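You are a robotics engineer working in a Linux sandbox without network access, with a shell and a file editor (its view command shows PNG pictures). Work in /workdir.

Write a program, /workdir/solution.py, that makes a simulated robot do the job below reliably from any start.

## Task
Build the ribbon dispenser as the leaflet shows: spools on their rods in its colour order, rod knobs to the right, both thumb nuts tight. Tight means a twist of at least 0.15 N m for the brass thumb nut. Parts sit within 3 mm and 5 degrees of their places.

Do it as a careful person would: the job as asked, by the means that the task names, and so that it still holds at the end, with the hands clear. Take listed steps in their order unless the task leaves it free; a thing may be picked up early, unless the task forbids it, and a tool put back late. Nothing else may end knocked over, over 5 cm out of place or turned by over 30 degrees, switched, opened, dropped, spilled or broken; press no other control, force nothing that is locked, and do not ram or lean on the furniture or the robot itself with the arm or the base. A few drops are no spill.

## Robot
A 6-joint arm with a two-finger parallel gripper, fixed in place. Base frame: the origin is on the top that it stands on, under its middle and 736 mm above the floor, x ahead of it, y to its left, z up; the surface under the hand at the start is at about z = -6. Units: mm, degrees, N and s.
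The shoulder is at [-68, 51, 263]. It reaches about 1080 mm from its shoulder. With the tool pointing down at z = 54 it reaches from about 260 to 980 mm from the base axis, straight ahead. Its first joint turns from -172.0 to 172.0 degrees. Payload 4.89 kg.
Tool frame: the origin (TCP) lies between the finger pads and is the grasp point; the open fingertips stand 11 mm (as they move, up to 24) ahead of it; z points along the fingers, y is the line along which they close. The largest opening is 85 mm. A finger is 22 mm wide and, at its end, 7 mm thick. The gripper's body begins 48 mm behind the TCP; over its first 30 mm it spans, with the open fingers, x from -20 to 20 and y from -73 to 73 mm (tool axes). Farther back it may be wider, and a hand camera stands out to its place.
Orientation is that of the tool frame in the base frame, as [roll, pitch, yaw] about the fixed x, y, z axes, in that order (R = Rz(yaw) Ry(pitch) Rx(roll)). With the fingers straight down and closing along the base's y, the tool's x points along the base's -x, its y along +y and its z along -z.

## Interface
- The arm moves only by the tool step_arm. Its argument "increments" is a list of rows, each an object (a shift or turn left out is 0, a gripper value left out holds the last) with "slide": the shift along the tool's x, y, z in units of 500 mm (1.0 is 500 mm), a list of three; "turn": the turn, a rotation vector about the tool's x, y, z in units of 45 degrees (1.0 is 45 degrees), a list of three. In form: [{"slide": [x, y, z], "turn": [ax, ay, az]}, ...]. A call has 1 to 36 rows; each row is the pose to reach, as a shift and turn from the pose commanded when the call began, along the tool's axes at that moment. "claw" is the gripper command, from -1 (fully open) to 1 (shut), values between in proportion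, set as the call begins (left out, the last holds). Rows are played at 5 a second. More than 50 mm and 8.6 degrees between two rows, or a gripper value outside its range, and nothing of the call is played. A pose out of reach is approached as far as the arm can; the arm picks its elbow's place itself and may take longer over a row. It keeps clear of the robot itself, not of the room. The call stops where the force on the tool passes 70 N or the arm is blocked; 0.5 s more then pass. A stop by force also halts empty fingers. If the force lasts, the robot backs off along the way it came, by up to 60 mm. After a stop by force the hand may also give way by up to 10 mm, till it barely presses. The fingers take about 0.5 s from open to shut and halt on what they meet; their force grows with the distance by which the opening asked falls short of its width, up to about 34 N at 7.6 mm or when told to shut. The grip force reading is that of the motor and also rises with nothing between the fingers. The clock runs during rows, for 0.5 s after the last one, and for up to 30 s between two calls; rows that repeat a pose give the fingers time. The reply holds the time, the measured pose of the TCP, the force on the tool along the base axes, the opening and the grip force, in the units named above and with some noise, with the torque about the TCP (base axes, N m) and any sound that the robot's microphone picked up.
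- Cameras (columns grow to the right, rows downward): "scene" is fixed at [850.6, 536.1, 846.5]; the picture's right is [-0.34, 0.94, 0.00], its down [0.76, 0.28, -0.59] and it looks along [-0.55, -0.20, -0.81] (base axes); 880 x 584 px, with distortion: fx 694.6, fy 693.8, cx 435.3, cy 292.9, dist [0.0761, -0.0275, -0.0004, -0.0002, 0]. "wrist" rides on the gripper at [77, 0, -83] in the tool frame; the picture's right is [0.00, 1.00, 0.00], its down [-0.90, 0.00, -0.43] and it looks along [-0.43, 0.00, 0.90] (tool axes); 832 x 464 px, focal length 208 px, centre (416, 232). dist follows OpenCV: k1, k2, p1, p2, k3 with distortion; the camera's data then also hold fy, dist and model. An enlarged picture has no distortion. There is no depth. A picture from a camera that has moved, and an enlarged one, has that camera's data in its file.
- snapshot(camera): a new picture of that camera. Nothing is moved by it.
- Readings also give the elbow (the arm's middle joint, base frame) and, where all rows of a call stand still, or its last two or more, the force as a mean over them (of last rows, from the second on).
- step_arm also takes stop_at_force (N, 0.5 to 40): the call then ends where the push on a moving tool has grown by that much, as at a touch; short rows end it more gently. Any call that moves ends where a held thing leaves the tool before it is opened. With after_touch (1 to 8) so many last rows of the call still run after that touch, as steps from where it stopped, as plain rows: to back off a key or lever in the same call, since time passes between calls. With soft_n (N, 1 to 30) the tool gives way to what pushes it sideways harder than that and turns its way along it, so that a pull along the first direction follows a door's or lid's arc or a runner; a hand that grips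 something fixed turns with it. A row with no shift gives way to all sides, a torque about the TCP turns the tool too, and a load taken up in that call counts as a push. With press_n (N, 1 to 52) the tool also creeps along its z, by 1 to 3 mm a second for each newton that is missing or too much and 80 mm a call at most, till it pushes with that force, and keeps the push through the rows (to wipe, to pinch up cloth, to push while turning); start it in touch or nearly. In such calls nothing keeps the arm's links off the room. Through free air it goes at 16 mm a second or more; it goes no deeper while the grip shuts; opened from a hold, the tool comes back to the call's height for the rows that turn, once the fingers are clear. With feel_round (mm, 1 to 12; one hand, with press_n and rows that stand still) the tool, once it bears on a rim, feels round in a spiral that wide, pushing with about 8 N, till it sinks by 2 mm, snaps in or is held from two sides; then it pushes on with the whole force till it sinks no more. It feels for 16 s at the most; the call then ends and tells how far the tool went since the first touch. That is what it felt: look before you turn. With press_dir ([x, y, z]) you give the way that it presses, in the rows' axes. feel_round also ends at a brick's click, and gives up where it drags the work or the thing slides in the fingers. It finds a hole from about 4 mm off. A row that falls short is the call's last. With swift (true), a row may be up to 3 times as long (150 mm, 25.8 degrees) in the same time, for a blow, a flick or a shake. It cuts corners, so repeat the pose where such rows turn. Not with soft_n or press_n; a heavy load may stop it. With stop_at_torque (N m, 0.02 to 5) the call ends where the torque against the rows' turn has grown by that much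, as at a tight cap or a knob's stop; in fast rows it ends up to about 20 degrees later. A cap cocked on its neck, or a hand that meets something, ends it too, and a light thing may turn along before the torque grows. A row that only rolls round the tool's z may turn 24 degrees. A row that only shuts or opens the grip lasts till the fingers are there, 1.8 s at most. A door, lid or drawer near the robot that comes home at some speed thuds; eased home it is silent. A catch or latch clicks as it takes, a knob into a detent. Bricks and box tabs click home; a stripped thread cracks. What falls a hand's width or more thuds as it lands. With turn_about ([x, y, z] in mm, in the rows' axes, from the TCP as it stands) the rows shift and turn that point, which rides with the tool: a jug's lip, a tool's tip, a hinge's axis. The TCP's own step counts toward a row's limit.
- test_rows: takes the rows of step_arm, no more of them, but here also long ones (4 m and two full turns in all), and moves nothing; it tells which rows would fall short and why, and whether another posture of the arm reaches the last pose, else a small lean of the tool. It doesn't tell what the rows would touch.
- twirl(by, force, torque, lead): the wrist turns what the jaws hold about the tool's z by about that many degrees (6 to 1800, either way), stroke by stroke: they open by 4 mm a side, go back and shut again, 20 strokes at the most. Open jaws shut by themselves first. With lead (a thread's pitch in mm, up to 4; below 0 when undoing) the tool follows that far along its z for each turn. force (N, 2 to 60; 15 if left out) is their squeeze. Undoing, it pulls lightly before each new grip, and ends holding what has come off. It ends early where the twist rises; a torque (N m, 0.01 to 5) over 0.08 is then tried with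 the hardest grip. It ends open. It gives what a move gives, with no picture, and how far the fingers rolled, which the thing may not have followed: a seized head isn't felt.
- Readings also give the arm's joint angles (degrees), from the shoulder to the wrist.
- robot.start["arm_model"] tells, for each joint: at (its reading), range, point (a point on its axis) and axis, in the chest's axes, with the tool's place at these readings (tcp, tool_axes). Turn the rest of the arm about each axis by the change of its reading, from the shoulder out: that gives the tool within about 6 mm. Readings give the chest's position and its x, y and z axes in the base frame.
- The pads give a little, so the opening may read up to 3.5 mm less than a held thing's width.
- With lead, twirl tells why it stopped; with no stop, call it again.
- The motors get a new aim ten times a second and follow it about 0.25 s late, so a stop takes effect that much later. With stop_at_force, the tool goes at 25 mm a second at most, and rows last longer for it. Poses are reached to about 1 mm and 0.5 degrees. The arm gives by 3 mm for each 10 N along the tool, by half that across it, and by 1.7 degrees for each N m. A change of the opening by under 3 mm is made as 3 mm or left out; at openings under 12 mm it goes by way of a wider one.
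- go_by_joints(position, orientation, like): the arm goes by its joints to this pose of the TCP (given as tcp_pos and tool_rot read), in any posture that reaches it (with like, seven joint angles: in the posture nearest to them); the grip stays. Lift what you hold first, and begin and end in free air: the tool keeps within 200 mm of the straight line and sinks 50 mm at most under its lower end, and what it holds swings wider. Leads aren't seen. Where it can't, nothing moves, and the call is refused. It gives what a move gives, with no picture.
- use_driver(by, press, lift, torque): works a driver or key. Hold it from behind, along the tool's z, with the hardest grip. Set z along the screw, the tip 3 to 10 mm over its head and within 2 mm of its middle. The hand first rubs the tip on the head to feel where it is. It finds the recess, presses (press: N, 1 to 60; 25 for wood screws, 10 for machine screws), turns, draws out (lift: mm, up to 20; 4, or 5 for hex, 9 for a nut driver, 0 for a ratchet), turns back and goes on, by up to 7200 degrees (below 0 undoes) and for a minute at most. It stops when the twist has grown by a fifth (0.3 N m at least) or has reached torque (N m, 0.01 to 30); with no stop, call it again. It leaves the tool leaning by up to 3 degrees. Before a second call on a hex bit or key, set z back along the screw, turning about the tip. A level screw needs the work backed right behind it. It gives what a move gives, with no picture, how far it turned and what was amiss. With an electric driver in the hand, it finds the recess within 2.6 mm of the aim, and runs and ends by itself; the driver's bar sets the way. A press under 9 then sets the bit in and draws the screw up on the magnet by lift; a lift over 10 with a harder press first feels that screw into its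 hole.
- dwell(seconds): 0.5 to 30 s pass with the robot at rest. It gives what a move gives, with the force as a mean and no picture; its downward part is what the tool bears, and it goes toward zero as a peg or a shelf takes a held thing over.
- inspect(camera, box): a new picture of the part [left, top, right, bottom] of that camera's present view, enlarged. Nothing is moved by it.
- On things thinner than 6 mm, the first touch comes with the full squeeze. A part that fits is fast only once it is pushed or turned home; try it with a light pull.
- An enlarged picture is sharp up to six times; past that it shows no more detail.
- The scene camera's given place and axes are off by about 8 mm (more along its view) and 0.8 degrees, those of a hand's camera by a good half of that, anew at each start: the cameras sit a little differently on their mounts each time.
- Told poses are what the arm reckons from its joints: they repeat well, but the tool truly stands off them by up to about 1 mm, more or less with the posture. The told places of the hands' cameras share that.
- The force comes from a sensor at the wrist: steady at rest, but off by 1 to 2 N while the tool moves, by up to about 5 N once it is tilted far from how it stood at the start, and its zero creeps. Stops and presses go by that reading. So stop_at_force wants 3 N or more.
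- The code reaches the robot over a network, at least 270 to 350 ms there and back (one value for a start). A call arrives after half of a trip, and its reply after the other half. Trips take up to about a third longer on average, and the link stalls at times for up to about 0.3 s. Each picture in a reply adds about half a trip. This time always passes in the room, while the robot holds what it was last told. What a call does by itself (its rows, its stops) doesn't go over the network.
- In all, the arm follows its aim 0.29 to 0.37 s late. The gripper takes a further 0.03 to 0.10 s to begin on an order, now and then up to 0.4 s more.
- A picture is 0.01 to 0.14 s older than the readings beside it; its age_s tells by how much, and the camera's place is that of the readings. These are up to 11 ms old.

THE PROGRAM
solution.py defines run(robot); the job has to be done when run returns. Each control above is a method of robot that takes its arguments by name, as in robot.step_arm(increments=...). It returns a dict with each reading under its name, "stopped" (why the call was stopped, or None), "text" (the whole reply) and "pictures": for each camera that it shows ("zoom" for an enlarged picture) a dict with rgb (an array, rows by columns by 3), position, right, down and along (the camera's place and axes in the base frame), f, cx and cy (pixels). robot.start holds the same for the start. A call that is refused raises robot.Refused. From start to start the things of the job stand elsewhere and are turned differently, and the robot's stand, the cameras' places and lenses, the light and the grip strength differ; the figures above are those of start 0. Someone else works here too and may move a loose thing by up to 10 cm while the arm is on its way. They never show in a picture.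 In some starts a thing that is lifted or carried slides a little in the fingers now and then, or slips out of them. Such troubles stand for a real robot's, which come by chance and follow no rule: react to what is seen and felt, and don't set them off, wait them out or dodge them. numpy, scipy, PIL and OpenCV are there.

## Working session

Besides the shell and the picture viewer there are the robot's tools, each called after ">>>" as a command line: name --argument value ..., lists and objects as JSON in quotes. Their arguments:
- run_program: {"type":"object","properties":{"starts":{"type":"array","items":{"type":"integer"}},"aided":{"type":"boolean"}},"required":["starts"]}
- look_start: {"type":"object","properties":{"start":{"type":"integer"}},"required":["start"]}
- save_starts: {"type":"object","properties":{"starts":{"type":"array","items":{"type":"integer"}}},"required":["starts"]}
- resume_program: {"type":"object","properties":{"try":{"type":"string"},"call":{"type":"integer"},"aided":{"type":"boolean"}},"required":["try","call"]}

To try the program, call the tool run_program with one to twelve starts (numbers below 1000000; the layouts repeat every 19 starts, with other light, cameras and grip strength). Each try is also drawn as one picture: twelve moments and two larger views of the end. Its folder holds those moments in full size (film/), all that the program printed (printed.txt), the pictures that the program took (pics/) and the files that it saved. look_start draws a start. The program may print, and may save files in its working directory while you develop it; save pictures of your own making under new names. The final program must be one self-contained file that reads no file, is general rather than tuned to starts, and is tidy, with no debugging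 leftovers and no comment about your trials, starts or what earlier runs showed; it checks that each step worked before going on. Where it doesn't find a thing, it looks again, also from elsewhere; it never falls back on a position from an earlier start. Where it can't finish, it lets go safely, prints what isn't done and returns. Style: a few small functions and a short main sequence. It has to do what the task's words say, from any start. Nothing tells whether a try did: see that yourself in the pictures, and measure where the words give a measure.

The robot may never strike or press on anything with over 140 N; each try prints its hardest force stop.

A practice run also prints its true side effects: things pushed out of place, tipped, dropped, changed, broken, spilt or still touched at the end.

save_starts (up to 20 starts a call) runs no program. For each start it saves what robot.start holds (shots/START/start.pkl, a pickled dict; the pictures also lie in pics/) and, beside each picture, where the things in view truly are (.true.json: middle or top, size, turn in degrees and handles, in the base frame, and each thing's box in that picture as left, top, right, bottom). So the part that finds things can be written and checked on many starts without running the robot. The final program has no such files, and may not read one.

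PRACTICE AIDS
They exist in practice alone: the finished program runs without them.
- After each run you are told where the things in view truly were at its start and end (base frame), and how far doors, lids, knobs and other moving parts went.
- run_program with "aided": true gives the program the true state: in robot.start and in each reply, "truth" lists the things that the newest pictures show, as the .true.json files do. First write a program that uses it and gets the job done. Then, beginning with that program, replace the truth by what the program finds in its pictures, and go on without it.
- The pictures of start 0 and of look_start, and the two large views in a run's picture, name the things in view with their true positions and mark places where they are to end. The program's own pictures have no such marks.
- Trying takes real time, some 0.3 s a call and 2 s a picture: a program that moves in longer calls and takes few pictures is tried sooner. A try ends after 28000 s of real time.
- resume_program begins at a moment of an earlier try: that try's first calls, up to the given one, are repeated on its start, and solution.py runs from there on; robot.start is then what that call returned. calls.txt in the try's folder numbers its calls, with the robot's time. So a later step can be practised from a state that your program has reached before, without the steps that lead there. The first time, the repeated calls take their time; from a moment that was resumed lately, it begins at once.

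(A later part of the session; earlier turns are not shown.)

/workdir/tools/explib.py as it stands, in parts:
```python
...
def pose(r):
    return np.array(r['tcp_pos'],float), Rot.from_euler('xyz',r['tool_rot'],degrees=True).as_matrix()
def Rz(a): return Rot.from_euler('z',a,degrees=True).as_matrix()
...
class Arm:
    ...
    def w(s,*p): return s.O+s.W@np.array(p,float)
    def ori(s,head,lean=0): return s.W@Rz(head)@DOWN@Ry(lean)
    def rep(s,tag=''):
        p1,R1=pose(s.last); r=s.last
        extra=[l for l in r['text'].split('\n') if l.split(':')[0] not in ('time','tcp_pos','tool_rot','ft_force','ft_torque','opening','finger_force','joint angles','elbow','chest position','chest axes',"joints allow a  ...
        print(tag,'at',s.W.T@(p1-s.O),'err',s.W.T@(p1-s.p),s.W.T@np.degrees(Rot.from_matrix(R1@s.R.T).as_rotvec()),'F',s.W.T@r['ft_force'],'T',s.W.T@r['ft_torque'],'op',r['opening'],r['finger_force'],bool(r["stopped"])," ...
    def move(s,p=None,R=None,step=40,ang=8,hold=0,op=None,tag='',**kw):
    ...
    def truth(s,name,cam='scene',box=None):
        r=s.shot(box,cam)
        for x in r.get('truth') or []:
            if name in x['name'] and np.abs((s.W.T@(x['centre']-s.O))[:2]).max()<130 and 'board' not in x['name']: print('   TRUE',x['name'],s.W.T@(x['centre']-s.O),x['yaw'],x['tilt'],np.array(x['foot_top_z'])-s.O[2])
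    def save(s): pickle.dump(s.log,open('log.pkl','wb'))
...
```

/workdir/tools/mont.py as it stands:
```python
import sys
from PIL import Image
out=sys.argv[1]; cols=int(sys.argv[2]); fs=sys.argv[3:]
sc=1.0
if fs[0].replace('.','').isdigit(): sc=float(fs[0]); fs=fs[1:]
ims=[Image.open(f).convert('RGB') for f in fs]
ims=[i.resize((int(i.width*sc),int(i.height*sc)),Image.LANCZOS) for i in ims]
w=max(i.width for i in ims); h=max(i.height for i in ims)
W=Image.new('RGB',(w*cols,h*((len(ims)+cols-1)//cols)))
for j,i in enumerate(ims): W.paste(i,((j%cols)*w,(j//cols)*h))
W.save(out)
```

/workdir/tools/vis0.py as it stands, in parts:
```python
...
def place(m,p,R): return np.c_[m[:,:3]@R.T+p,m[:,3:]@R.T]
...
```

View /tmp/m.png

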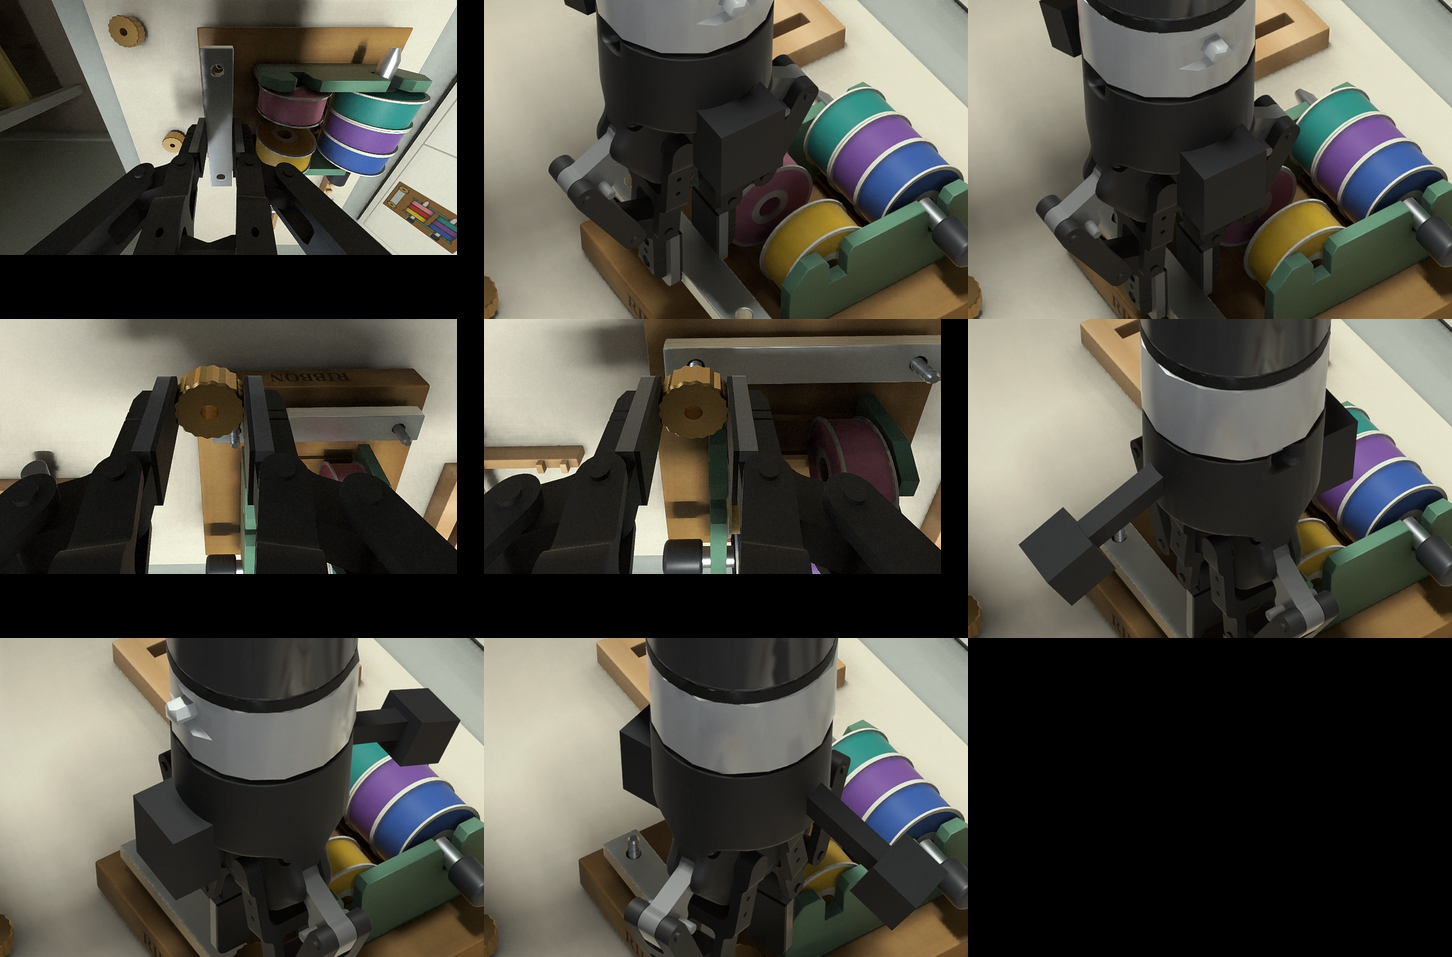

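```bash
cd /workdir && cat tools/explib.py > solution.py && cat >> solution.py <<'E'
def roll(a,deg,per,sink=0,hold=0,**kw):
    n=int(np.ceil(abs(deg)/per))
    rows=[{'slide':[0,0,sink*k/n/500],'turn':[0,0,deg*k/n/45]} for k in list(range(1,n+1))+[n]*hold]
    R0=a.R
    a.last=a.r.step_arm(increments=rows,**kw)
    a.p=a.p+a.R[:,2]*sink; a.R=a.R@Rz(deg)
    a.rep(f'roll {deg} j6 {a.last["joint angles"][6]}')
    if a.last['stopped']: a.p,a.R=pose(a.last)
    return a.last
def run(robot):
    a=Arm(robot); B=[350,230,530,350]
    a.move(a.w(150,0,170),a.ori(135))
    R=a.ori(90); p=a.w(254.6,55.1,35)
    a.move(p+[0,0,50],R,op=34); a.move(p,R,step=15,hold=2); a.move(op=0,hold=1); a.move(p+[0,0,90])
    R=a.ori(180); q=a.w(0,-70,35+18)
    a.move(q+[0,0,80],R); a.move(q+[0,0,26],R,hold=2,step=20)
    a.move(q+[0,0,-5],R,step=1.5,stop_at_force=5,tag='bar')
    a.move(op=28,hold=1); a.move(a.p+[0,0,60])
    R=a.ori(315); p=a.w(61.1,-133.6,24+6)
    a.move(p+[0,0,70],R,op=45); a.move(p,R,step=15,hold=2); a.move(op=0,hold=1); a.move(p+[0,0,80])
    q=a.w(50,-70,30+50)
    a.move(q+[0,0,30]); a.move(q+[0,0,4],step=10,hold=2)
    a.move(q+[0,0,-8],step=1,stop_at_force=4,tag='nut'); a.truth('nut',box=B)
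    for i in range(11):
        r=roll(a,270,15,0.75,stop_at_torque=0.1)
        a.truth('nut',box=B)
        if r['stopped']: break
        a.move(op=31); roll(a,-270,24); a.move(op=0)
    a.truth('base',box=B)
    for i in range(6): roll(a,2,2,hold=2)
    a.truth('base',box=B)
    a.move(op=31); a.move(a.p+[0,0,60])
    a.save()
E
```

```text
(no output)
```

>>> resume_program --try "runs/012_start1" --call 303 --aided true

```text
start 1: the program ran to its end; ended at 660 s after 70 calls; force stops 0; side effects: none; picture: runs/014_start1/film.png
truly, at the start (base frame, mm): green side panel middle [91.0, 360.0, 36.0], turned 48.0 degrees; green side panel middle [128.0, 401.0, 36.0], turned 48.0 degrees; spool rod middle [328.0, 610.0, 21.0], turned -132.0 degrees; spool rod middle [365.0, 651.0, 21.0], turned -132.0 degrees; pink ribbon spool middle [160.0, 258.0, 15.0], turned 48.0 degrees; red ribbon spool middle [482.0, 594.0, 15.0], turned 48.0 degrees; yellow ribbon spool middle [479.0, 462.0, 15.0], turned 48.0 degrees; teal ribbon spool middle [249.0, 246.0, 15.0], turned -18.0 degrees; purple ribbon spool middle [419.0, 523.0, 15.0], turned 48.0 degrees; blue ribbon spool middle [217.0, 328.0, 15.0], turned 48.0 degrees; guide bar middle [399.0, 695.0, 21.0], turned 138.0 degrees; brass thumb nut middle [338.0, 312.0, 12.0], turned -66.0 degrees; brass thumb nut middle [410.0, 425.0, 12.0], turned -107.0 degrees; dispenser base middle [269.0, 469.0, 29.0], turned 48.0 degrees; cream work board middle [288.0, 452.0, 9.0], turned 48.0 degrees
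truly, at the end (base frame, mm): green side panel middle [230.0, 450.0, 42.0], turned 48.0 degrees; green side panel middle [284.0, 510.0, 42.0], turned 48.0 degrees; spool rod middle [237.0, 504.0, 57.0], turned -42.0 degrees; spool rod middle [365.0, 651.0, 21.0], turned -132.0 degrees; pink ribbon spool middle [264.0, 442.0, 52.0], turned 138.0 degrees; red ribbon spool middle [557.0, 523.0, 15.0], turned 52.0 degrees; yellow ribbon spool middle [296.0, 479.0, 52.0], turned 138.0 degrees; teal ribbon spool middle [218.0, 483.0, 56.0], turned 138.0 degrees; purple ribbon spool middle [233.0, 500.0, 56.0], turned 138.0 degrees; blue ribbon spool middle [248.0, 516.0, 56.0], turned 138.0 degrees; guide bar middle [322.0, 421.0, 39.0], turned -132.0 degrees; brass thumb nut middle [338.0, 312.0, 12.0], turned -66.0 degrees; brass thumb nut middle [355.0, 459.0, 51.0], turned -117.0 degrees; dispenser base middle [270.0, 469.0, 29.0], turned 48.0 degrees; cream work board middle [288.0, 452.0, 9.0], turned 48.0 degrees; leaflet middle [100.0, 713.0, 131.0], turned 47.0 degrees
ardest at 100 N']
 n1+0 at [ 49.56 -70.29  68.4 ] err [-0.56 -0.67 -0.2 ] [ 0.07 -0.07 -0.  ] F [ 0.88 -0.82  1.9 ] T [0.09 0.41 0.  ] op 25.2 37.5 False t 644.6 ['mean force: [0.93, 0.27, 0.95]', 'stops so far: 1, the hardest at 100 N']
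roll 270 j6 -137.7 at [ 49.56 -70.29  68.4 ] err [-0.56 -0.67  0.55] [ -0.45  -0.1  -92.5 ] F [-0.13 -1.06  0.9 ] T [ 0.04 -0.02 -0.12] op 25.2 37.7 True t 645.8 ['stops so far: 1, the hardest at 100 N', 'stopped in row 2: the torque grew by the amount asked; the commanded pose is now the measured one']
shot 9
   TRUE brass thumb nut [ 49.58 -70.01  46.8 ] -107.0 0 [38.8 53.8]
shot 10
   TRUE dispenser base [ 0.13 -0.15 24.8 ] 48.0 0 [-0.2 49.8]
roll 2 j6 -136.3 at [ 49.56 -70.29  68.4 ] err [0. 0. 0.] [ 0.01 -0.    0.6 ] F [ 1.81 -0.52  0.6 ] T [0.06 0.08 0.15] op 25.2 37.8 False t 648.5 ['mean force: [0.7, 0.07, 0.95]', 'stops so far: 1, the hardest at 100 N']
roll 2 j6 -134.4 at [ 49.56 -70.29  68.4 ] err [0. 0. 0.] [ 0.02 -0.    0.7 ] F [ 1.32 -0.42  1.  ] T [0.02 0.43 0.09] op 25.2 37.5 False t 650.1 ['mean force: [1.38, 0.66, 0.59]', 'stops so far: 1, the hardest at 100 N']
roll 2 j6 -132.6 at [ 49.56 -70.29  68.4 ] err [0. 0. 0.] [ 0.03 -0.    0.9 ] F [ 1.72 -0.87  0.  ] T [0.1  0.12 0.18] op 25.2 37.7 False t 651.7 ['mean force: [1.15, 0.35, 0.62]', 'stops so far: 1, the hardest at 100 N']
roll 2 j6 -130.6 at [ 49.56 -70.29  68.4 ] err [0. 0. 0.] [ 0.04 -0.    0.9 ] F [ 1.49 -0.01  2.  ] T [-0.02  0.52  0.19] op 25.2 37.6 False t 653.3 ['mean force: [1.2, 1.14, 0.73]', 'stops so far: 1, the hardest at 100 N']
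roll 2 j6 -128.6 at [ 49.56 -70.29  68.4 ] err [0. 0. 0.] [ 0.1  -0.09  0.9 ] F [ 1.43 -1.    0.  ] T [0.13 0.02 0.26] op 25.2 37.3 False t 654.9 ['mean force: [1.31, -0.02, 0.46]', 'stops so far: 1, the hardest at 100 N']
roll 2 j6 -126.8 at [ 49.56 -70.29  68.4 ] err [0. 0. 0.] [ 0.11 -0.09  1.1 ] F [ 0.24 -0.86  0.8 ] T [ 0.12 -0.13  0.25] op 25.2 37.6 False t 656.5 ['mean force: [0.94, -0.54, 1.15]', 'stops so far: 1, the hardest at 100 N']
shot 11
   TRUE dispenser base [ 0.13 -0.15 24.8 ] 48.0 0 [-0.2 49.8]
 n1+0 at [ 49.56 -70.29  68.3 ] err [ 0.   0.  -0.1] [ 0.11 -0.09  0.4 ] F [ 0.52 -0.88  0.1 ] T [0.15 0.09 0.02] op 31.1 0.1 False t 658.4 ['mean force: [1.1, -0.33, 0.58]', 'stops so far: 1, the hardest at 100 N']
 n2+0 at [ 49.28 -70.27 128.9 ] err [-0.28  0.01  0.5 ] [ 0.02 -0.15  0.4 ] F [ 0.89 -0.54  0.2 ] T [ 0.09  0.16 -0.01] op 31.1 0.0 False t 659.8 ['stops so far: 1, the hardest at 100 N']
```

```bash
cd /workdir && d=$(ls -d runs/* | tail -1); grep -e roll -e TRUE -e Refus $d/printed.txt | sed "s/.stops so far: 1, the hardest at 100 N.//" | cut -c1-230
```

```text
   TRUE brass thumb nut [ 50.32 -69.34  52.8 ] -106.0 0 [44.8 59.8]
roll 270 j6 129.9 at [ 50.01 -69.89  73.9 ] err [-0.15 -0.27  0.05] [-0.07 -0.07  0.1 ] F [ 1.23 -0.91 -0.2 ] T [0.17 0.13 0.03] op 25.2 37.6 False t 551.0 []
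   TRUE brass thumb nut [ 49.58 -70.01  51.8 ] -16.0 0 [43.8 58.8]
roll -270 j6 -140.3 at [ 49.53 -69.65  73.5 ] err [-0.63 -0.04 -0.35] [ 0.07 -0.07  0.2 ] F [ 0.53 -0.74  0.  ] T [0.14 0.1  0.  ] op 31.1 0.0 False t 556.5 []
roll 270 j6 129.8 at [ 49.5  -70.22  73.2 ] err [-0.66 -0.6   0.1 ] [ 0.14 -0.28 -0.  ] F [ 0.76 -0.39 -0.2 ] T [0.08 0.1  0.04] op 26.2 37.1 False t 564.1 []
   TRUE brass thumb nut [ 49.58 -70.01  50.8 ] 74.0 0 [43.8 58.8]
roll -270 j6 -140.0 at [ 49.73 -69.73  72.9 ] err [-0.42 -0.12 -0.2 ] [-0.14 -0.14 -0.  ] F [ 0.84 -0.19  0.7 ] T [0.04 0.14 0.01] op 31.1 0.0 False t 569.5 []
roll 270 j6 130.1 at [ 50.   -70.03  72.1 ] err [-0.15 -0.41 -0.25] [ 0.07 -0.21 -0.2 ] F [ 0.44 -1.09  0.8 ] T [0.15 0.1  0.02] op 25.2 38.0 False t 575.9 []
   TRUE brass thumb nut [ 49.58 -70.01  49.8 ] 165.0 0 [42.8 57.8]
roll -270 j6 -139.9 at [ 49.94 -69.96  72.2 ] err [-0.22 -0.34 -0.15] [-0.14 -0.14 -0.1 ] F [ 0.39 -0.59  0.6 ] T [0.11 0.09 0.  ] op 31.1 0.0 False t 581.5 []
roll 270 j6 130.1 at [ 50.23 -69.83  71.4 ] err [ 0.08 -0.21 -0.2 ] [ 0.07 -0.35 -0.2 ] F [ 0.88 -0.68  0.5 ] T [0.11 0.14 0.03] op 26.2 38.0 False t 587.9 []
   TRUE brass thumb nut [ 49.58 -70.01  49.8 ] -105.0 0 [41.8 56.8]
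roll -270 j6 -139.9 at [ 50.16 -69.75  71.1 ] err [ 0.01 -0.14 -0.5 ] [-0.14 -0.14 -0.1 ] F [ 1.12 -0.34 -0.1 ] T [0.05 0.18 0.  ] op 31.1 0.0 False t 593.4 []
roll 270 j6 129.9 at [ 50.   -70.03  70.4 ] err [-0.14 -0.41 -0.45] [ 0.14 -0.14 -0.1 ] F [ 0.68 -0.6   0.4 ] T [0.09 0.14 0.02] op 25.2 37.3 False t 601.4 []
   TRUE brass thumb nut [ 49.58 -70.01  48.8 ] -15.0 0 [40.8 55.8]
roll -270 j6 -139.9 at [ 49.87 -69.88  70.4 ] err [-0.27 -0.26 -0.45] [-0.14 -0.14 -0.1 ] F [ 1.17 -0.56 -0.3 ] T [0.09 0.17 0.  ] op 31.1 0.0 False t 606.7 []
roll 270 j6 129.7 at [ 49.99 -70.17  69.8 ] err [-0.14 -0.55 -0.3 ] [ 0.14 -0.28  0.1 ] F [ 0.23 -1.    0.4 ] T [0.15 0.06 0.02] op 26.2 37.9 False t 613.9 []
   TRUE brass thumb nut [ 49.58 -70.01  47.8 ] 75.0 0 [40.8 55.8]
roll -270 j6 -140.2 at [ 49.93 -70.1   69.8 ] err [-0.21 -0.48 -0.3 ] [-0.14 -0.14  0.1 ] F [ 0.33 -0.51  0.2 ] T [0.09 0.07 0.  ] op 31.1 0.0 False t 619.3 []
roll 270 j6 130.0 at [ 49.85 -70.16  69.1 ] err [-0.28 -0.54 -0.25] [ 0.14 -0.14 -0.2 ] F [0.36 0.05 1.  ] T [-0.    0.09  0.04] op 25.2 37.6 False t 626.1 []
   TRUE brass thumb nut [ 49.58 -70.01  46.8 ] 165.0 0 [39.8 54.8]
roll -270 j6 -140.2 at [ 49.72 -70.01  68.6 ] err [-0.41 -0.39 -0.75] [0.14 0.   0.1 ] F [ 1.01 -0.97  0.  ] T [0.14 0.16 0.  ] op 31.1 0.1 False t 631.5 []
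roll 270 j6 129.9 at [ 49.64 -70.22  68.  ] err [-0.49 -0.6  -0.6 ] [ 0.   -0.14 -0.  ] F [ 0.59 -0.95 -0.3 ] T [0.13 0.   0.09] op 26.2 38.1 False t 637.6 []
   TRUE brass thumb nut [ 49.58 -70.01  46.8 ] -105.0 0 [38.8 53.8]
roll -270 j6 -140.3 at [ 49.64 -70.22  68.3 ] err [-0.49 -0.6  -0.3 ] [ 0.07 -0.07  0.2 ] F [ 0.68 -0.46  0.5 ] T [0.07 0.12 0.01] op 31.1 0.0 False t 642.9 []
roll 270 j6 -137.7 at [ 49.56 -70.29  68.4 ] err [-0.56 -0.67  0.55] [ -0.45  -0.1  -92.5 ] F [-0.13 -1.06  0.9 ] T [ 0.04 -0.02 -0.12] op 25.2 37.7 True t 645.8 [, 'stopped in row 2: the torque grew by the amount asked; the comma
   TRUE brass thumb nut [ 49.58 -70.01  46.8 ] -107.0 0 [38.8 53.8]
   TRUE dispenser base [ 0.13 -0.15 24.8 ] 48.0 0 [-0.2 49.8]
roll 2 j6 -136.3 at [ 49.56 -70.29  68.4 ] err [0. 0. 0.] [ 0.01 -0.    0.6 ] F [ 1.81 -0.52  0.6 ] T [0.06 0.08 0.15] op 25.2 37.8 False t 648.5 ['mean force: [0.7, 0.07, 0.95]', ]
roll 2 j6 -134.4 at [ 49.56 -70.29  68.4 ] err [0. 0. 0.] [ 0.02 -0.    0.7 ] F [ 1.32 -0.42  1.  ] T [0.02 0.43 0.09] op 25.2 37.5 False t 650.1 ['mean force: [1.38, 0.66, 0.59]', ]
roll 2 j6 -132.6 at [ 49.56 -70.29  68.4 ] err [0. 0. 0.] [ 0.03 -0.    0.9 ] F [ 1.72 -0.87  0.  ] T [0.1  0.12 0.18] op 25.2 37.7 False t 651.7 ['mean force: [1.15, 0.35, 0.62]', ]
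roll 2 j6 -130.6 at [ 49.56 -70.29  68.4 ] err [0. 0. 0.] [ 0.04 -0.    0.9 ] F [ 1.49 -0.01  2.  ] T [-0.02  0.52  0.19] op 25.2 37.6 False t 653.3 ['mean force: [1.2, 1.14, 0.73]', ]
roll 2 j6 -128.6 at [ 49.56 -70.29  68.4 ] err [0. 0. 0.] [ 0.1  -0.09  0.9 ] F [ 1.43 -1.    0.  ] T [0.13 0.02 0.26] op 25.2 37.3 False t 654.9 ['mean force: [1.31, -0.02, 0.46]', ]
roll 2 j6 -126.8 at [ 49.56 -70.29  68.4 ] err [0. 0. 0.] [ 0.11 -0.09  1.1 ] F [ 0.24 -0.86  0.8 ] T [ 0.12 -0.13  0.25] op 25.2 37.6 False t 656.5 ['mean force: [0.94, -0.54, 1.15]', ]
   TRUE dispenser base [ 0.13 -0.15 24.8 ] 48.0 0 [-0.2 49.8]
```

```bash
mkdir -p /workdir/src && cd /workdir && cat > src/a_geometry.py <<'E'
"""Builds the ribbon dispenser as its leaflet shows.

Parts are found by matching their edges in pictures. Poses are 4 x 4 matrices in the robot's base
frame (mm, degrees). The dispenser's own frame lies under the middle of its base, with x to the
right and y to the back.
"""
import itertools

import cv2
import numpy as np
from numpy.linalg import inv, norm
from scipy.optimize import least_squares
from scipy.spatial.transform import Rotation


# ---------------------------------------------------------------- poses

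def shift(x=0.0, y=0.0, z=0.0):
    pose = np.eye(4)
    pose[:3, 3] = x, y, z
    return pose


def turn(x=0.0, y=0.0, z=0.0):
    """A turn by the rotation vector (x, y, z)."""
    pose = np.eye(4)
    pose[:3, :3] = Rotation.from_rotvec([x, y, z], degrees=True).as_matrix()
    return pose


def offset(six):
    """The pose, or poses, of three shifts and a rotation vector."""
    six = np.asarray(six, float)
    pose = np.tile(np.eye(4), six.shape[:-1] + (1, 1))
    pose[..., :3, :3] = Rotation.from_rotvec(six[..., 3:], degrees=True).as_matrix()
    pose[..., :3, 3] = six[..., :3]
    return pose


def between(a, b):
    """The three shifts and the rotation vector that lead from a to b, in a's axes."""
    step = inv(a) @ b
    return np.r_[step[:3, 3], Rotation.from_matrix(step[:3, :3]).as_rotvec(degrees=True)]


def apply(pose, points):
    return np.asarray(points) @ pose[:3, :3].T + pose[:3, 3]


def unit(vectors):
    return vectors / (norm(vectors, axis=-1, keepdims=True) + 1e-9)


def wrap(angle):
    return (angle + 180) % 360 - 180


def bearing(vector):
    return np.degrees(np.arctan2(vector[1], vector[0]))
E
python3 - <<'E'
import pickle,json
s=pickle.load(open('/workdir/shots/3/start.pkl','rb'))
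print(s.keys()); 
for k,v in s['pictures'].items(): print(k,{a:(b if a!='rgb' else b.shape) for a,b in v.items()})
print(json.load(open('/workdir/shots/3/pics/000_scene.true.json'))[-3:])
L=pickle.load(open('/workdir/runs/004_start1/log.pkl','rb'))
for i,v in enumerate(L): print(i,v['rgb'].shape,v['f'],v['cx'],v['cy'],v['position'])
print({a:b for a,b in L[1].items() if a not in('rgb','truth')})
E
python3 tools/mont.py /tmp/m.png 4 0.45 shots/{2,3,5,7,8,9,11,12,13,15,16,18}/pics/000_scene.png
```

```text
dict_keys(['stopped', 'text', 'time', 'tcp_pos', 'tool_rot', 'ft_force', 'ft_torque', 'opening', 'finger_force', 'joint angles', 'elbow', 'chest position', 'chest axes', 'pictures', 'arm_model'])
scene {'position': array([1041.1, -249.9,  794.1]), 'right': array([0.4778, 0.8785, 0.    ]), 'down': array([ 0.6449, -0.3507, -0.6791]), 'along': array([-0.5965,  0.3244, -0.7341]), 'f': 725.2, 'cx': 435.3, 'cy': 292.9, 'fy': 724.4, 'dist': array([ 0.0761, -0.0275, -0.0004, -0.0002,  0.    ]), 'model': 'radial', 'age_s': 0.125, 'rgb': (584, 880, 3)}
wrist {'position': array([ 330.3, -225. ,  382.9]), 'right': array([-2.e-04,  1.e+00,  4.e-04]), 'down': array([9.028e-01, 1.000e-04, 4.302e-01]), 'along': array([ 4.302e-01,  5.000e-04, -9.028e-01]), 'f': 207.7, 'cx': 416.0, 'cy': 232.0, 'age_s': 0.031, 'rgb': (464, 832, 3)}Traceback (most recent call last):
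  File "<stdin>", line 5, in <module>
KeyError: slice(-3, None, None)
```

View /tmp/m.png

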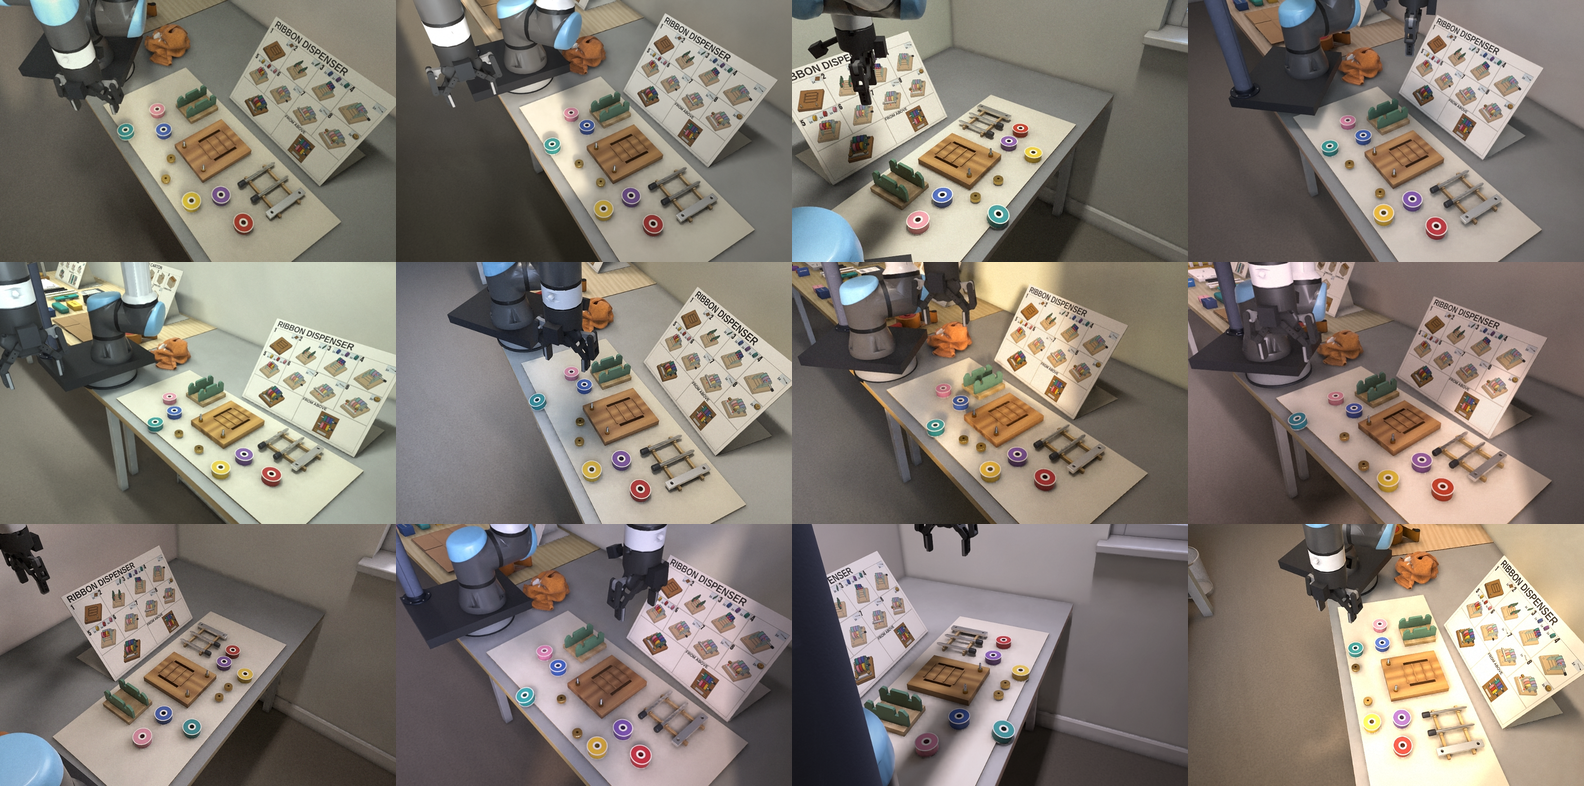

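```bash
cd /workdir && cat > src/b_shapes.py <<'E'


# ---------------------------------------------------------------- shapes
# A shape is a table of points on edges: place, direction, the normals of the two faces that meet
# there and, for the outline of a round shaft, its signed radius.

def edge(a, b, face=(0, 0, 1), other=(0, 0, 1), radius=0.0):
    a, b = np.array(a, float), np.array(b, float)
    count = max(1, round(norm(b - a) / 4))
    return np.array([np.r_[a + (b - a) * (i + 0.5) / count, unit(b - a), face, other, radius]
                     for i in range(count)])


def outline(corners, z, up=1, sides=False):
    """A closed line, counter-clockwise, on a face that looks up or down."""
    rows = []
    for a, b in zip(corners, np.roll(corners, -1, 0)):
        other = unit(np.array([b[1] - a[1], a[0] - b[0], 0])) if sides else (0, 0, up)
        rows.append(edge((*a, z), (*b, z), (0, 0, up), other))
    return np.vstack(rows)


def prism(corners, low, high):
    return np.vstack([outline(corners, high, 1, True), outline(corners, low, -1, True)])


def circle(radius, x=0.0, y=0.0):
    angles = np.linspace(0, 2 * np.pi, 8 + 4 * int(radius / 3), endpoint=False)
    return np.c_[np.cos(angles), np.sin(angles)] * radius / np.cos(angles[1] / 2) + (x, y)


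def rectangle(length, width, x=0.0, y=0.0):
    return np.array([(-1, -1), (1, -1), (1, 1), (-1, 1)]) * (length / 2, width / 2) + (x, y)


def moved(shape, pose):
    turned = (shape[:, 3:12].reshape(-1, 3) @ pose[:3, :3].T).reshape(-1, 9)
    return np.c_[apply(pose, shape[:, :3]), turned, shape[:, 12]]


def base_shape():
    slots = [outline(rectangle(9, 81, x, 17), 22) for x in (-40.5, 40.5)]
    return np.vstack([outline(rectangle(150, 180), 22), *slots])


def panel_shape():
    half = [(58, 14), (58, 49), (48, 59), (38.5, 59), (35.5, 56), (35.5, 40), (24.5, 40), (24.5, 56), (21.5, 59)]
    profile = np.array(half + [(-x, z) for x, z in half[::-1]])
    return moved(prism(profile, -4, 4), turn(x=90))


def spool_shape():
    rings = [outline(circle(r), 11 * up, up) for r in (23.8, 11, 6.5) for up in (1, -1)]
    return np.vstack([prism(circle(26), -11, 11), *rings])


def rod_shape():
    both = (0, 0, 1), (0, 0, -1)
    rows = []
    for side in (1, -1):
        rows += [edge((-65, 0, 0), (-46, 0, 0), *both, 8.5 * side)] * 2
        rows += [edge((-42, 0, 0), (58, 0, 0), *both, 5 * side)]
    knob = moved(prism(circle(8.5), -67, -45), turn(y=90))
    return np.vstack([*rows, knob])


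def bar_shape():
    holes = [outline(circle(4.25, x), 4.5) for x in (-50, 50)]
    return np.vstack([prism(rectangle(128, 20), -4.5, 4.5), *holes])


def nut_shape():
    return np.vstack([prism(circle(12.6), -7.5, 7.5), outline(circle(3.25), 7.5)])
E
cat > src/c_vision.py <<'E'


# ---------------------------------------------------------------- seeing

def blur(image, sigma):
    return cv2.GaussianBlur(image, (0, 0), sigma)


def sample(image, pixels):
    """The image's values at an array of (column, row) places."""
    places = np.float32(pixels).reshape(-1, pixels.shape[-2], 2)
    values = cv2.remap(image, places, None, cv2.INTER_LINEAR)
    return values.reshape(pixels.shape[:-1] + image.shape[2:])


def edge_field(rgb):
    """Per pixel, the cosine and sine of twice the angle of a sharp edge's normal, else zeros."""
    image = blur(np.float32(rgb), 0.8)
    gx, gy = (cv2.Scharr(image, cv2.CV_32F, *order, scale=1 / 32) for order in ((1, 0), (0, 1)))
    field = np.dstack([(gx * gx - gy * gy).sum(2), (2 * gx * gy).sum(2)])
    power, near = norm(field, axis=2), np.ones((5, 5), np.uint8)
    grain = (1.2 + 0.012 * image.mean(2)) ** 2
    return field / (cv2.dilate(power, near) + 4 * cv2.erode(power, near) + grain)[..., None]


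def doubled(normal):
    return np.stack([normal[..., 0] ** 2 - normal[..., 1] ** 2, 2 * normal[..., 0] * normal[..., 1]], -1)


def across(direction):
    return unit(np.stack([-direction[..., 1], direction[..., 0]], -1))


class View:
    """A picture with its camera."""

    def __init__(self, picture, mount=np.eye(4)):
        self.rgb, self.focal = picture["rgb"], picture["f"]
        self.centre = np.array([picture["cx"], picture["cy"]]) - 0.5
        self.told = shift(*picture["position"])
        axes = np.column_stack([picture["right"], picture["down"], picture["along"]])
        self.told[:3, :3] = Rotation.from_matrix(axes).as_matrix()
        self.pose = self.told @ mount
        self.field = edge_field(self.rgb)
        self.clear = np.pad(np.ones(np.subtract(self.rgb.shape[:2], 8), np.uint8), 4)

    def project(self, points):
        local = (points - self.pose[:3, 3]) @ self.pose[:3, :3]
        return self.centre + self.focal * local[..., :2] / np.maximum(local[..., 2:], 1)

    def scale(self, points):
        """Pixels per millimetre at these points."""
        return self.focal / np.maximum((points - self.pose[:3, 3]) @ self.pose[:3, 2], 1)

    def hide(self, solids):
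        for corners in solids:
            hull = cv2.convexHull(np.int32(self.project(corners)))
            cv2.fillConvexPoly(self.clear, hull, 0)
        self.field *= self.clear[..., None]

    def facing(self, shape, pose):
        """The rows of a shape that show from here, with the outlines of shafts put in place."""
        rays = unit(apply(inv(pose), self.pose[:3, 3]) - shape[:, :3])
        shape = shape.copy()
        shape[:, :3] += shape[:, 12:] * unit(np.cross(shape[:, 3:6], rays))
        front = np.maximum((shape[:, 6:9] * rays).sum(1), (shape[:, 9:12] * rays).sum(1)) > 0.1
        return shape[front & (sample(self.clear, self.project(apply(pose, shape[:, :3]))) > 0)]

    def draw(self, shape, poses):
        """The pixels of a shape's points in one or many poses, and the edges' normals there."""
        axes = np.swapaxes(poses[..., :3, :3], -1, -2)
        points = shape[:, :3] @ axes + poses[..., None, :3, 3]
        pixels = self.project(points)
        return pixels, across(self.project(points + 0.1 * shape[:, 3:6] @ axes) - pixels)

    def match(self, shape, pose, reach):
        """For each row, the pixel of a like edge within reach (mm), its normal, and whether there is one."""
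        pixels, normals = self.draw(shape, pose)
        span = np.maximum(reach * self.scale(apply(pose, shape[:, :3])), 1.2)[:, None]

        def likeness(steps):
            places = pixels[:, None] + steps[..., None] * normals[:, None]
            return (sample(self.field, places) * doubled(normals)[:, None]).sum(2)

        line = np.linspace(-1, 1, 41)
        best = (likeness(span * line) * (1 - 0.5 * line ** 2)).argmax(1)
        steps = span * line[best, None] + 2 * line
        weights = likeness(steps)
        found = weights[:, 20] > 0.3
        weights = np.maximum(weights - 0.6 * weights[:, 20:21], 1e-6)
        step = (steps * weights).sum(1) / weights.sum(1)
        return pixels + step[:, None] * normals, normals, found & (abs(step) < span[:, 0])


def sweep(view, shape, middle, reach, turns, count):
    """The likeliest poses of a shape that is shifted level from middle and turned about the upright."""
    shape = moved(shape, shift(*-middle[:3, 3]) @ middle)
    shape = shape[(abs(shape[:, 5]) < 0.3) & (np.maximum(shape[:, 8], shape[:, 11]) > 0.5)]
    shape[:, :2] += shape[:, 12:] * across(shape[:, 3:5])
    shape = shape[np.linspace(0, len(shape) - 1, min(len(shape), 70)).astype(int)]
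    margin, cells = int(norm(shape[:, :2], axis=1).max() / 2) + 2, int(reach) + 1
    line = np.arange(-reach - 2 * margin, reach + 2 * margin + 1.0)
    ground = np.dstack([*np.meshgrid(line, line), np.zeros((len(line),) * 2)]) + middle[:3, 3]
    levels, fields = np.round(shape[:, 2] / 4), {}
    for level in set(levels):
        pixels = view.project(ground + (0, 0, shape[levels == level, 2].mean()))
        field = edge_field(sample(view.rgb, pixels)) * sample(view.clear, pixels)[..., None]
        fields[level] = cv2.split(blur(field, 1.5)[::2, ::2])
    best, best_turn = np.zeros((cells, cells), np.float32), np.zeros((cells, cells))
    for angle in turns:
        turned, score = moved(shape, turn(z=angle)), np.zeros_like(best)
        corners = np.round(turned[:, :2] / 2).astype(int) + margin
        for (column, row), level, weights in zip(corners, levels, doubled(across(turned[:, 3:5]))):
            for field, weight in zip(fields[level], weights):
                cv2.scaleAdd(field[row:row + cells, column:column + cells], weight, score, score)
        best_turn[score > best] = angle
        best = np.maximum(best, score)
    rows, columns = np.nonzero((best == cv2.dilate(best, np.ones((9, 9)))) & (best > 0))
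    order = np.argsort(-best[rows, columns])[:count]
    return [shift(*middle[:3, 3] + (2 * c - reach, 2 * r - reach, 0)) @ turn(z=best_turn[r, c])
            @ shift(*-middle[:3, 3]) @ middle for r, c in zip(rows[order], columns[order])]


def settle(view, shape, pose, spread):
    """The pose that best covers edges, by random search; spread is in the axes of the pose."""
    shape = view.facing(shape, pose)
    if len(shape) < 8:
        return pose
    random, scale = np.random.default_rng(0), view.scale(pose[:3, 3])
    steps = random.normal(size=(1500, 6)) * spread
    for softness in (1.5, 1.0, 0.7, 0.5, 0.3):
        pixels, normals = view.draw(shape, pose @ offset(steps))
        score = (sample(blur(view.field, softness * scale), pixels) * doubled(normals)).sum((1, 2))
        best = steps[np.argsort(-score)[:20]]
        jitter = 0.6 * best.std(0) + 0.02 * np.array(spread)
        steps = np.vstack([best, best[random.integers(0, 10, 400)] + random.normal(size=(400, 6)) * jitter])
    return pose @ offset(best[0])


def refine(views, shape, pose, spread, reaches=(1.5, 0.8), mount_spread=(0,) * 6):
    """Least-squares fit of a pose, and of the camera's mount if that is given a spread, to edges."""
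    spreads = np.r_[spread, mount_spread]
    free, cameras = spreads > 0, [view.pose for view in views]

    def assume(values):
        steps = np.zeros(12)
        steps[free] = values * spreads[free]
        for view, camera in zip(views, cameras):
            view.pose = camera @ offset(steps[6:])
        return pose @ offset(steps[:6])

    def misses(values, matches, reach):
        placed = assume(values)
        gaps = [((view.project(apply(placed, points)) - pixels) * normals).sum(1) / view.scale(apply(placed, points))
                for view, points, pixels, normals in matches]
        gaps = np.concatenate(gaps) * 4 / reach
        return np.r_[np.sign(gaps) * np.sqrt(np.log1p(gaps ** 2)), values]

    values = np.zeros(free.sum())
    for reach in reaches:
        placed, matches = assume(values), []
        for view in views:
            rows = view.facing(shape, placed)
            if len(rows):
                pixels, normals, found = view.match(rows, placed, reach)
                matches.append((view, rows[found, :3], pixels[found], normals[found]))
        if matches:
            values = least_squares(misses, values, args=(matches, reach), max_nfev=20).x
    return assume(values)


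def support(view, shape, pose):
    """The share of a shape's edges that the picture shows where they should be."""
    rows = view.facing(shape, pose)
    if len(rows) < 0.2 * len(shape):
        return 0.0
    return view.match(rows, pose, 0.7)[2].mean()
E
cat > tools/dev.py <<'E'
import glob,json,pickle,time,sys,os
for f in sorted(glob.glob('/workdir/src/[a-w]_*.py')): exec(compile(open(f).read(),f,'exec'))
np.set_printoptions(suppress=True,precision=2,linewidth=170)
def overlay(view,items,img=None):
    im=view.rgb.copy() if img is None else img
    if img is None: im[view.clear==0]=im[view.clear==0]//2+np.uint8([60,0,60])
    for shape,pose in items:
        rows=view.facing(shape,pose)
        if not len(rows): continue
        px,_=view.draw(rows,pose); ok=view.match(rows,pose,0.7)[2]
        for p,o in zip(px,ok): cv2.circle(im,tuple(np.int32(p*16)),16,(0,255,0) if o else (255,0,0),-1,cv2.LINE_AA,4)
    return im
def mont(ims,cols,path='/tmp/m.png',sc=1.0):
    ims=[cv2.resize(i,None,fx=sc,fy=sc,interpolation=cv2.INTER_AREA) for i in ims]
    h=max(i.shape[0] for i in ims); w=max(i.shape[1] for i in ims)
    M=np.zeros((h*((len(ims)+cols-1)//cols),w*cols,3),np.uint8)
    for j,i in enumerate(ims): M[j//cols*h:j//cols*h+i.shape[0],j%cols*w:j%cols*w+i.shape[1]]=i
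    cv2.imwrite(path,M[...,::-1])
E
cat > /tmp/t1.py <<'E'
exec(open('/workdir/tools/dev.py').read())
B=base_shape()
for s in range(19):
    st=pickle.load(open(f'/workdir/shots/{s}/start.pkl','rb')); p=dict(st['pictures']['scene'])
    K=np.array([[p['f'],0,p['cx']],[0,p['fy'],p['cy']],[0,0,1]]); p['rgb']=cv2.undistort(p['rgb'],K,p['dist'])
    tr=json.load(open(f'/workdir/shots/{s}/pics/000_scene.true.json')); tr=[x for x in tr['things'] if 'base' in x['name']][0]
    T=shift(*tr['centre'][:2],tr['foot_top_z'][0])@turn(z=tr['yaw'])
    t=time.time(); v=View(p); c=sweep(v,B,shift(400,0,0),600,range(0,360,4),4); t1=time.time()-t
    out=[]
    for q in c:
        q=settle(v,B,q,(5,5,6,0,0,2)); q=refine([v],B,q,(5,5,6,.5,.5,2),(3,1.5)); out.append((round(support(v,B,q),2),between(T,q)[[0,1,2,5]]))
    print(s,round(t1,1),round(time.time()-t,1),out)
E
python3 -c "
import json;d=json.load(open('/workdir/shots/3/pics/000_scene.true.json'));print(d.keys())"; python3 /tmp/t1.py
```

```text
dict_keys(['time_s', 'things'])
0 0.9 1.3 [(np.float64(0.9), array([-15.88,  -4.55,  -6.06,   1.14])), (np.float64(0.69), array([ -13.47,   36.22,   -0.42, -179.04])), (np.float64(0.57), array([  32.09,  -11.62,   10.3 , -179.59])), (np.float64(0.5), array([ -36.61,  -12.06,    8.65, -179.59]))]
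1 0.8 1.1 [(np.float64(0.98), array([-12.71,  20.58,   9.58,  -0.23])), (np.float64(0.62), array([-10.62,  -6.79,  12.22,   0.24])), (np.float64(0.7), array([-12.52,  60.92,  10.14, 179.83])), (np.float64(0.42), array([ 96.37,  72.63,  -8.77, 179.43]))]
2 0.9 1.2 [(np.float64(0.98), array([-5.67, -0.06, 11.29,  0.79])), (np.float64(0.7), array([  -8.25,   44.2 ,    8.53, -178.92])), (np.float64(0.98), array([-5.73,  0.  , 11.17,  0.78])), (np.float64(0.44), array([-174.88,   59.31,  -18.68,    0.19]))]Traceback (most recent call last):
  File "/tmp/t1.py", line 6, in <module>
    tr=json.load(open(f'/workdir/shots/{s}/pics/000_scene.true.json')); tr=[x for x in tr['things'] if 'base' in x['name']][0]
                                                                           ~~~~~~~~~~~~~~~~~~~~~~~~~~~~~~~~~~~~~~~~~~~~~~~~^^^
IndexError: list index out of range
```

```bash
cd /workdir && cat >> tools/dev.py <<'E'
def true_frame(s):
    th=[x for c in ('scene','wrist') for x in json.load(open(f'/workdir/shots/{s}/pics/000_{c}.true.json'))['things']]
    bar=[x for x in th if 'guide bar' in x['name']][0]; pan=[x for x in th if 'panel' in x['name']][0]
    return shift(*bar['centre'][:2],bar['foot_top_z'][0]-12)@turn(z=pan['yaw'])@shift(-255,-55,0)
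E
cat > /tmp/t1.py <<'E'
exec(open('/workdir/tools/dev.py').read())
B=base_shape()
for s in range(19):
    st=pickle.load(open(f'/workdir/shots/{s}/start.pkl','rb')); p=dict(st['pictures']['scene'])
    K=np.array([[p['f'],0,p['cx']],[0,p['fy'],p['cy']],[0,0,1]]); p['rgb']=cv2.undistort(p['rgb'],K,p['dist'])
    T=true_frame(s)
    t=time.time(); v=View(p); c=sweep(v,B,shift(400,0,0),600,range(0,360,4),4); t1=time.time()-t
    out=[]
    for q in c:
        q=settle(v,B,q,(5,5,6,0,0,2)); q=refine([v],B,q,(5,5,6,.5,.5,2),(3,1.5)); out.append(f"{support(v,B,q):.2f} {between(T,q)[[0,1,2,5]].round()}")
    print(s,round(t1,1),round(time.time()-t,1),*out)
E
python3 /tmp/t1.py
```

```text
0 1.0 1.3 0.90 [-16.  -7.  -6.   1.] 0.69 [ -13.   34.   -0. -179.] 0.57 [  32.  -14.   10. -180.] 0.50 [ -36.  -14.    9. -180.]
1 0.8 1.2 0.98 [-13.  21.  10.  -0.] 0.62 [-11.  -6.  12.   0.] 0.70 [-12.  61.  10. 180.] 0.42 [ 96.  73.  -9. 179.]
2 0.9 1.2 0.98 [-5. -1. 11.  1.] 0.70 [  -7.   44.    9. -179.] 0.98 [-5. -1. 11.  1.] 0.44 [-174.   59.  -19.    0.]
3 0.8 1.0 0.98 [ 0. 13. -2. -1.] 0.70 [ -1.  56.  -5. 180.] 0.98 [ 0. 13. -2. -1.] 0.63 [   7.   70.    8. -180.]
4 0.9 1.2 0.95 [ 14. -10.   7.  -1.] 0.70 [ 14. -24.   7.  -1.] 0.73 [ 13.  23.   5. 179.] 0.67 [  18.   44.   11. -180.]
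5 0.8 1.2 0.97 [-4. -5. -6. -1.] 0.78 [ -3.  30.  -7. 180.] 0.59 [  2.  60. -12. 179.] 0.46 [-41.  -2.  -9.  -1.]
6 0.9 1.2 0.98 [18.  4.  4. -0.] 0.70 [ 18.  47.   3. 180.] 0.98 [18.  4.  5. -0.] 0.70 [ 19.  46.   5. 180.]
7 0.9 1.2 0.98 [ 3. -6. -2.  1.] 0.72 [   1.   33.   -3. -179.] 0.61 [  3. -31.  -2.   1.] 0.52 [-28.  -6.  -3.   1.]
8 0.9 1.2 0.95 [  3. -10.  -6.  -0.] 0.72 [  5.  17.  -5. 180.] 0.72 [  2.  21.  -8. 180.] 0.70 [  5. -27.  -4.  -0.]
9 0.9 1.2 0.98 [ 5. 11.  6. -1.] 0.71 [  6.  51.   7. 179.] 0.61 [  8. -18.  11.  -1.] 0.71 [  6.  51.   7. 179.]
10 0.9 1.2 0.97 [-4. -5. -2.  1.] 0.70 [  -5.   35.   -2. -179.] 0.53 [-42.  -7.  -1.   0.] 0.56 [  -3.   57.    2. -180.]
11 0.8 1.2 0.90 [-9. -1.  6.  1.] 0.77 [ -13.   36.    3. -179.] 0.77 [ -12.   36.    3. -179.] 0.57 [ -13.   61.    3. -179.]
12 0.9 1.2 0.98 [  4. -15.  -7.   0.] 0.72 [   7.   12.   -4. -180.] 0.63 [  8. -43.  -3.   0.] 0.57 [  6.  44.  -6. 180.]
13 0.9 1.2 0.98 [-13.   1.  -2.   0.] 0.72 [-10.  43.  -7. 180.] 0.67 [  -6.   69.  -14. -179.] 0.98 [-14.   1.  -2.   0.]
14 0.9 1.3 0.95 [-2.  3. 14. -0.] 0.73 [  3.  45.  10. 179.] 0.52 [-189.   89.   11.  178.] 0.66 [  0.  63.  13. 178.]
15 0.9 1.2 0.86 [16. -8. -5.  0.] 0.62 [ 15.  31.  -7. 180.] 0.54 [ 14. -32.  -7.   0.] 0.49 [ 56.  -9.  -2. 180.]
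16 0.9 1.2 0.96 [ 6. -3. 10. -0.] 0.96 [ 6. -3. 10. -0.] 0.73 [  8. -11.   7.  -0.] 0.70 [  8.  34.   8. 179.]
17 0.8 1.2 0.98 [-9. -1.  1. -0.] 0.76 [-11.  33.   5. 180.] 0.98 [-9. -1.  1. -0.] 0.53 [ -4.  66.  -5. 179.]
18 0.9 1.3 0.97 [ 2. -5.  9.  0.] 0.69 [  -6.   44.   -2. -179.] 0.97 [ 1. -5.  9.  0.] 0.54 [  42.   -6.   12. -179.]
```

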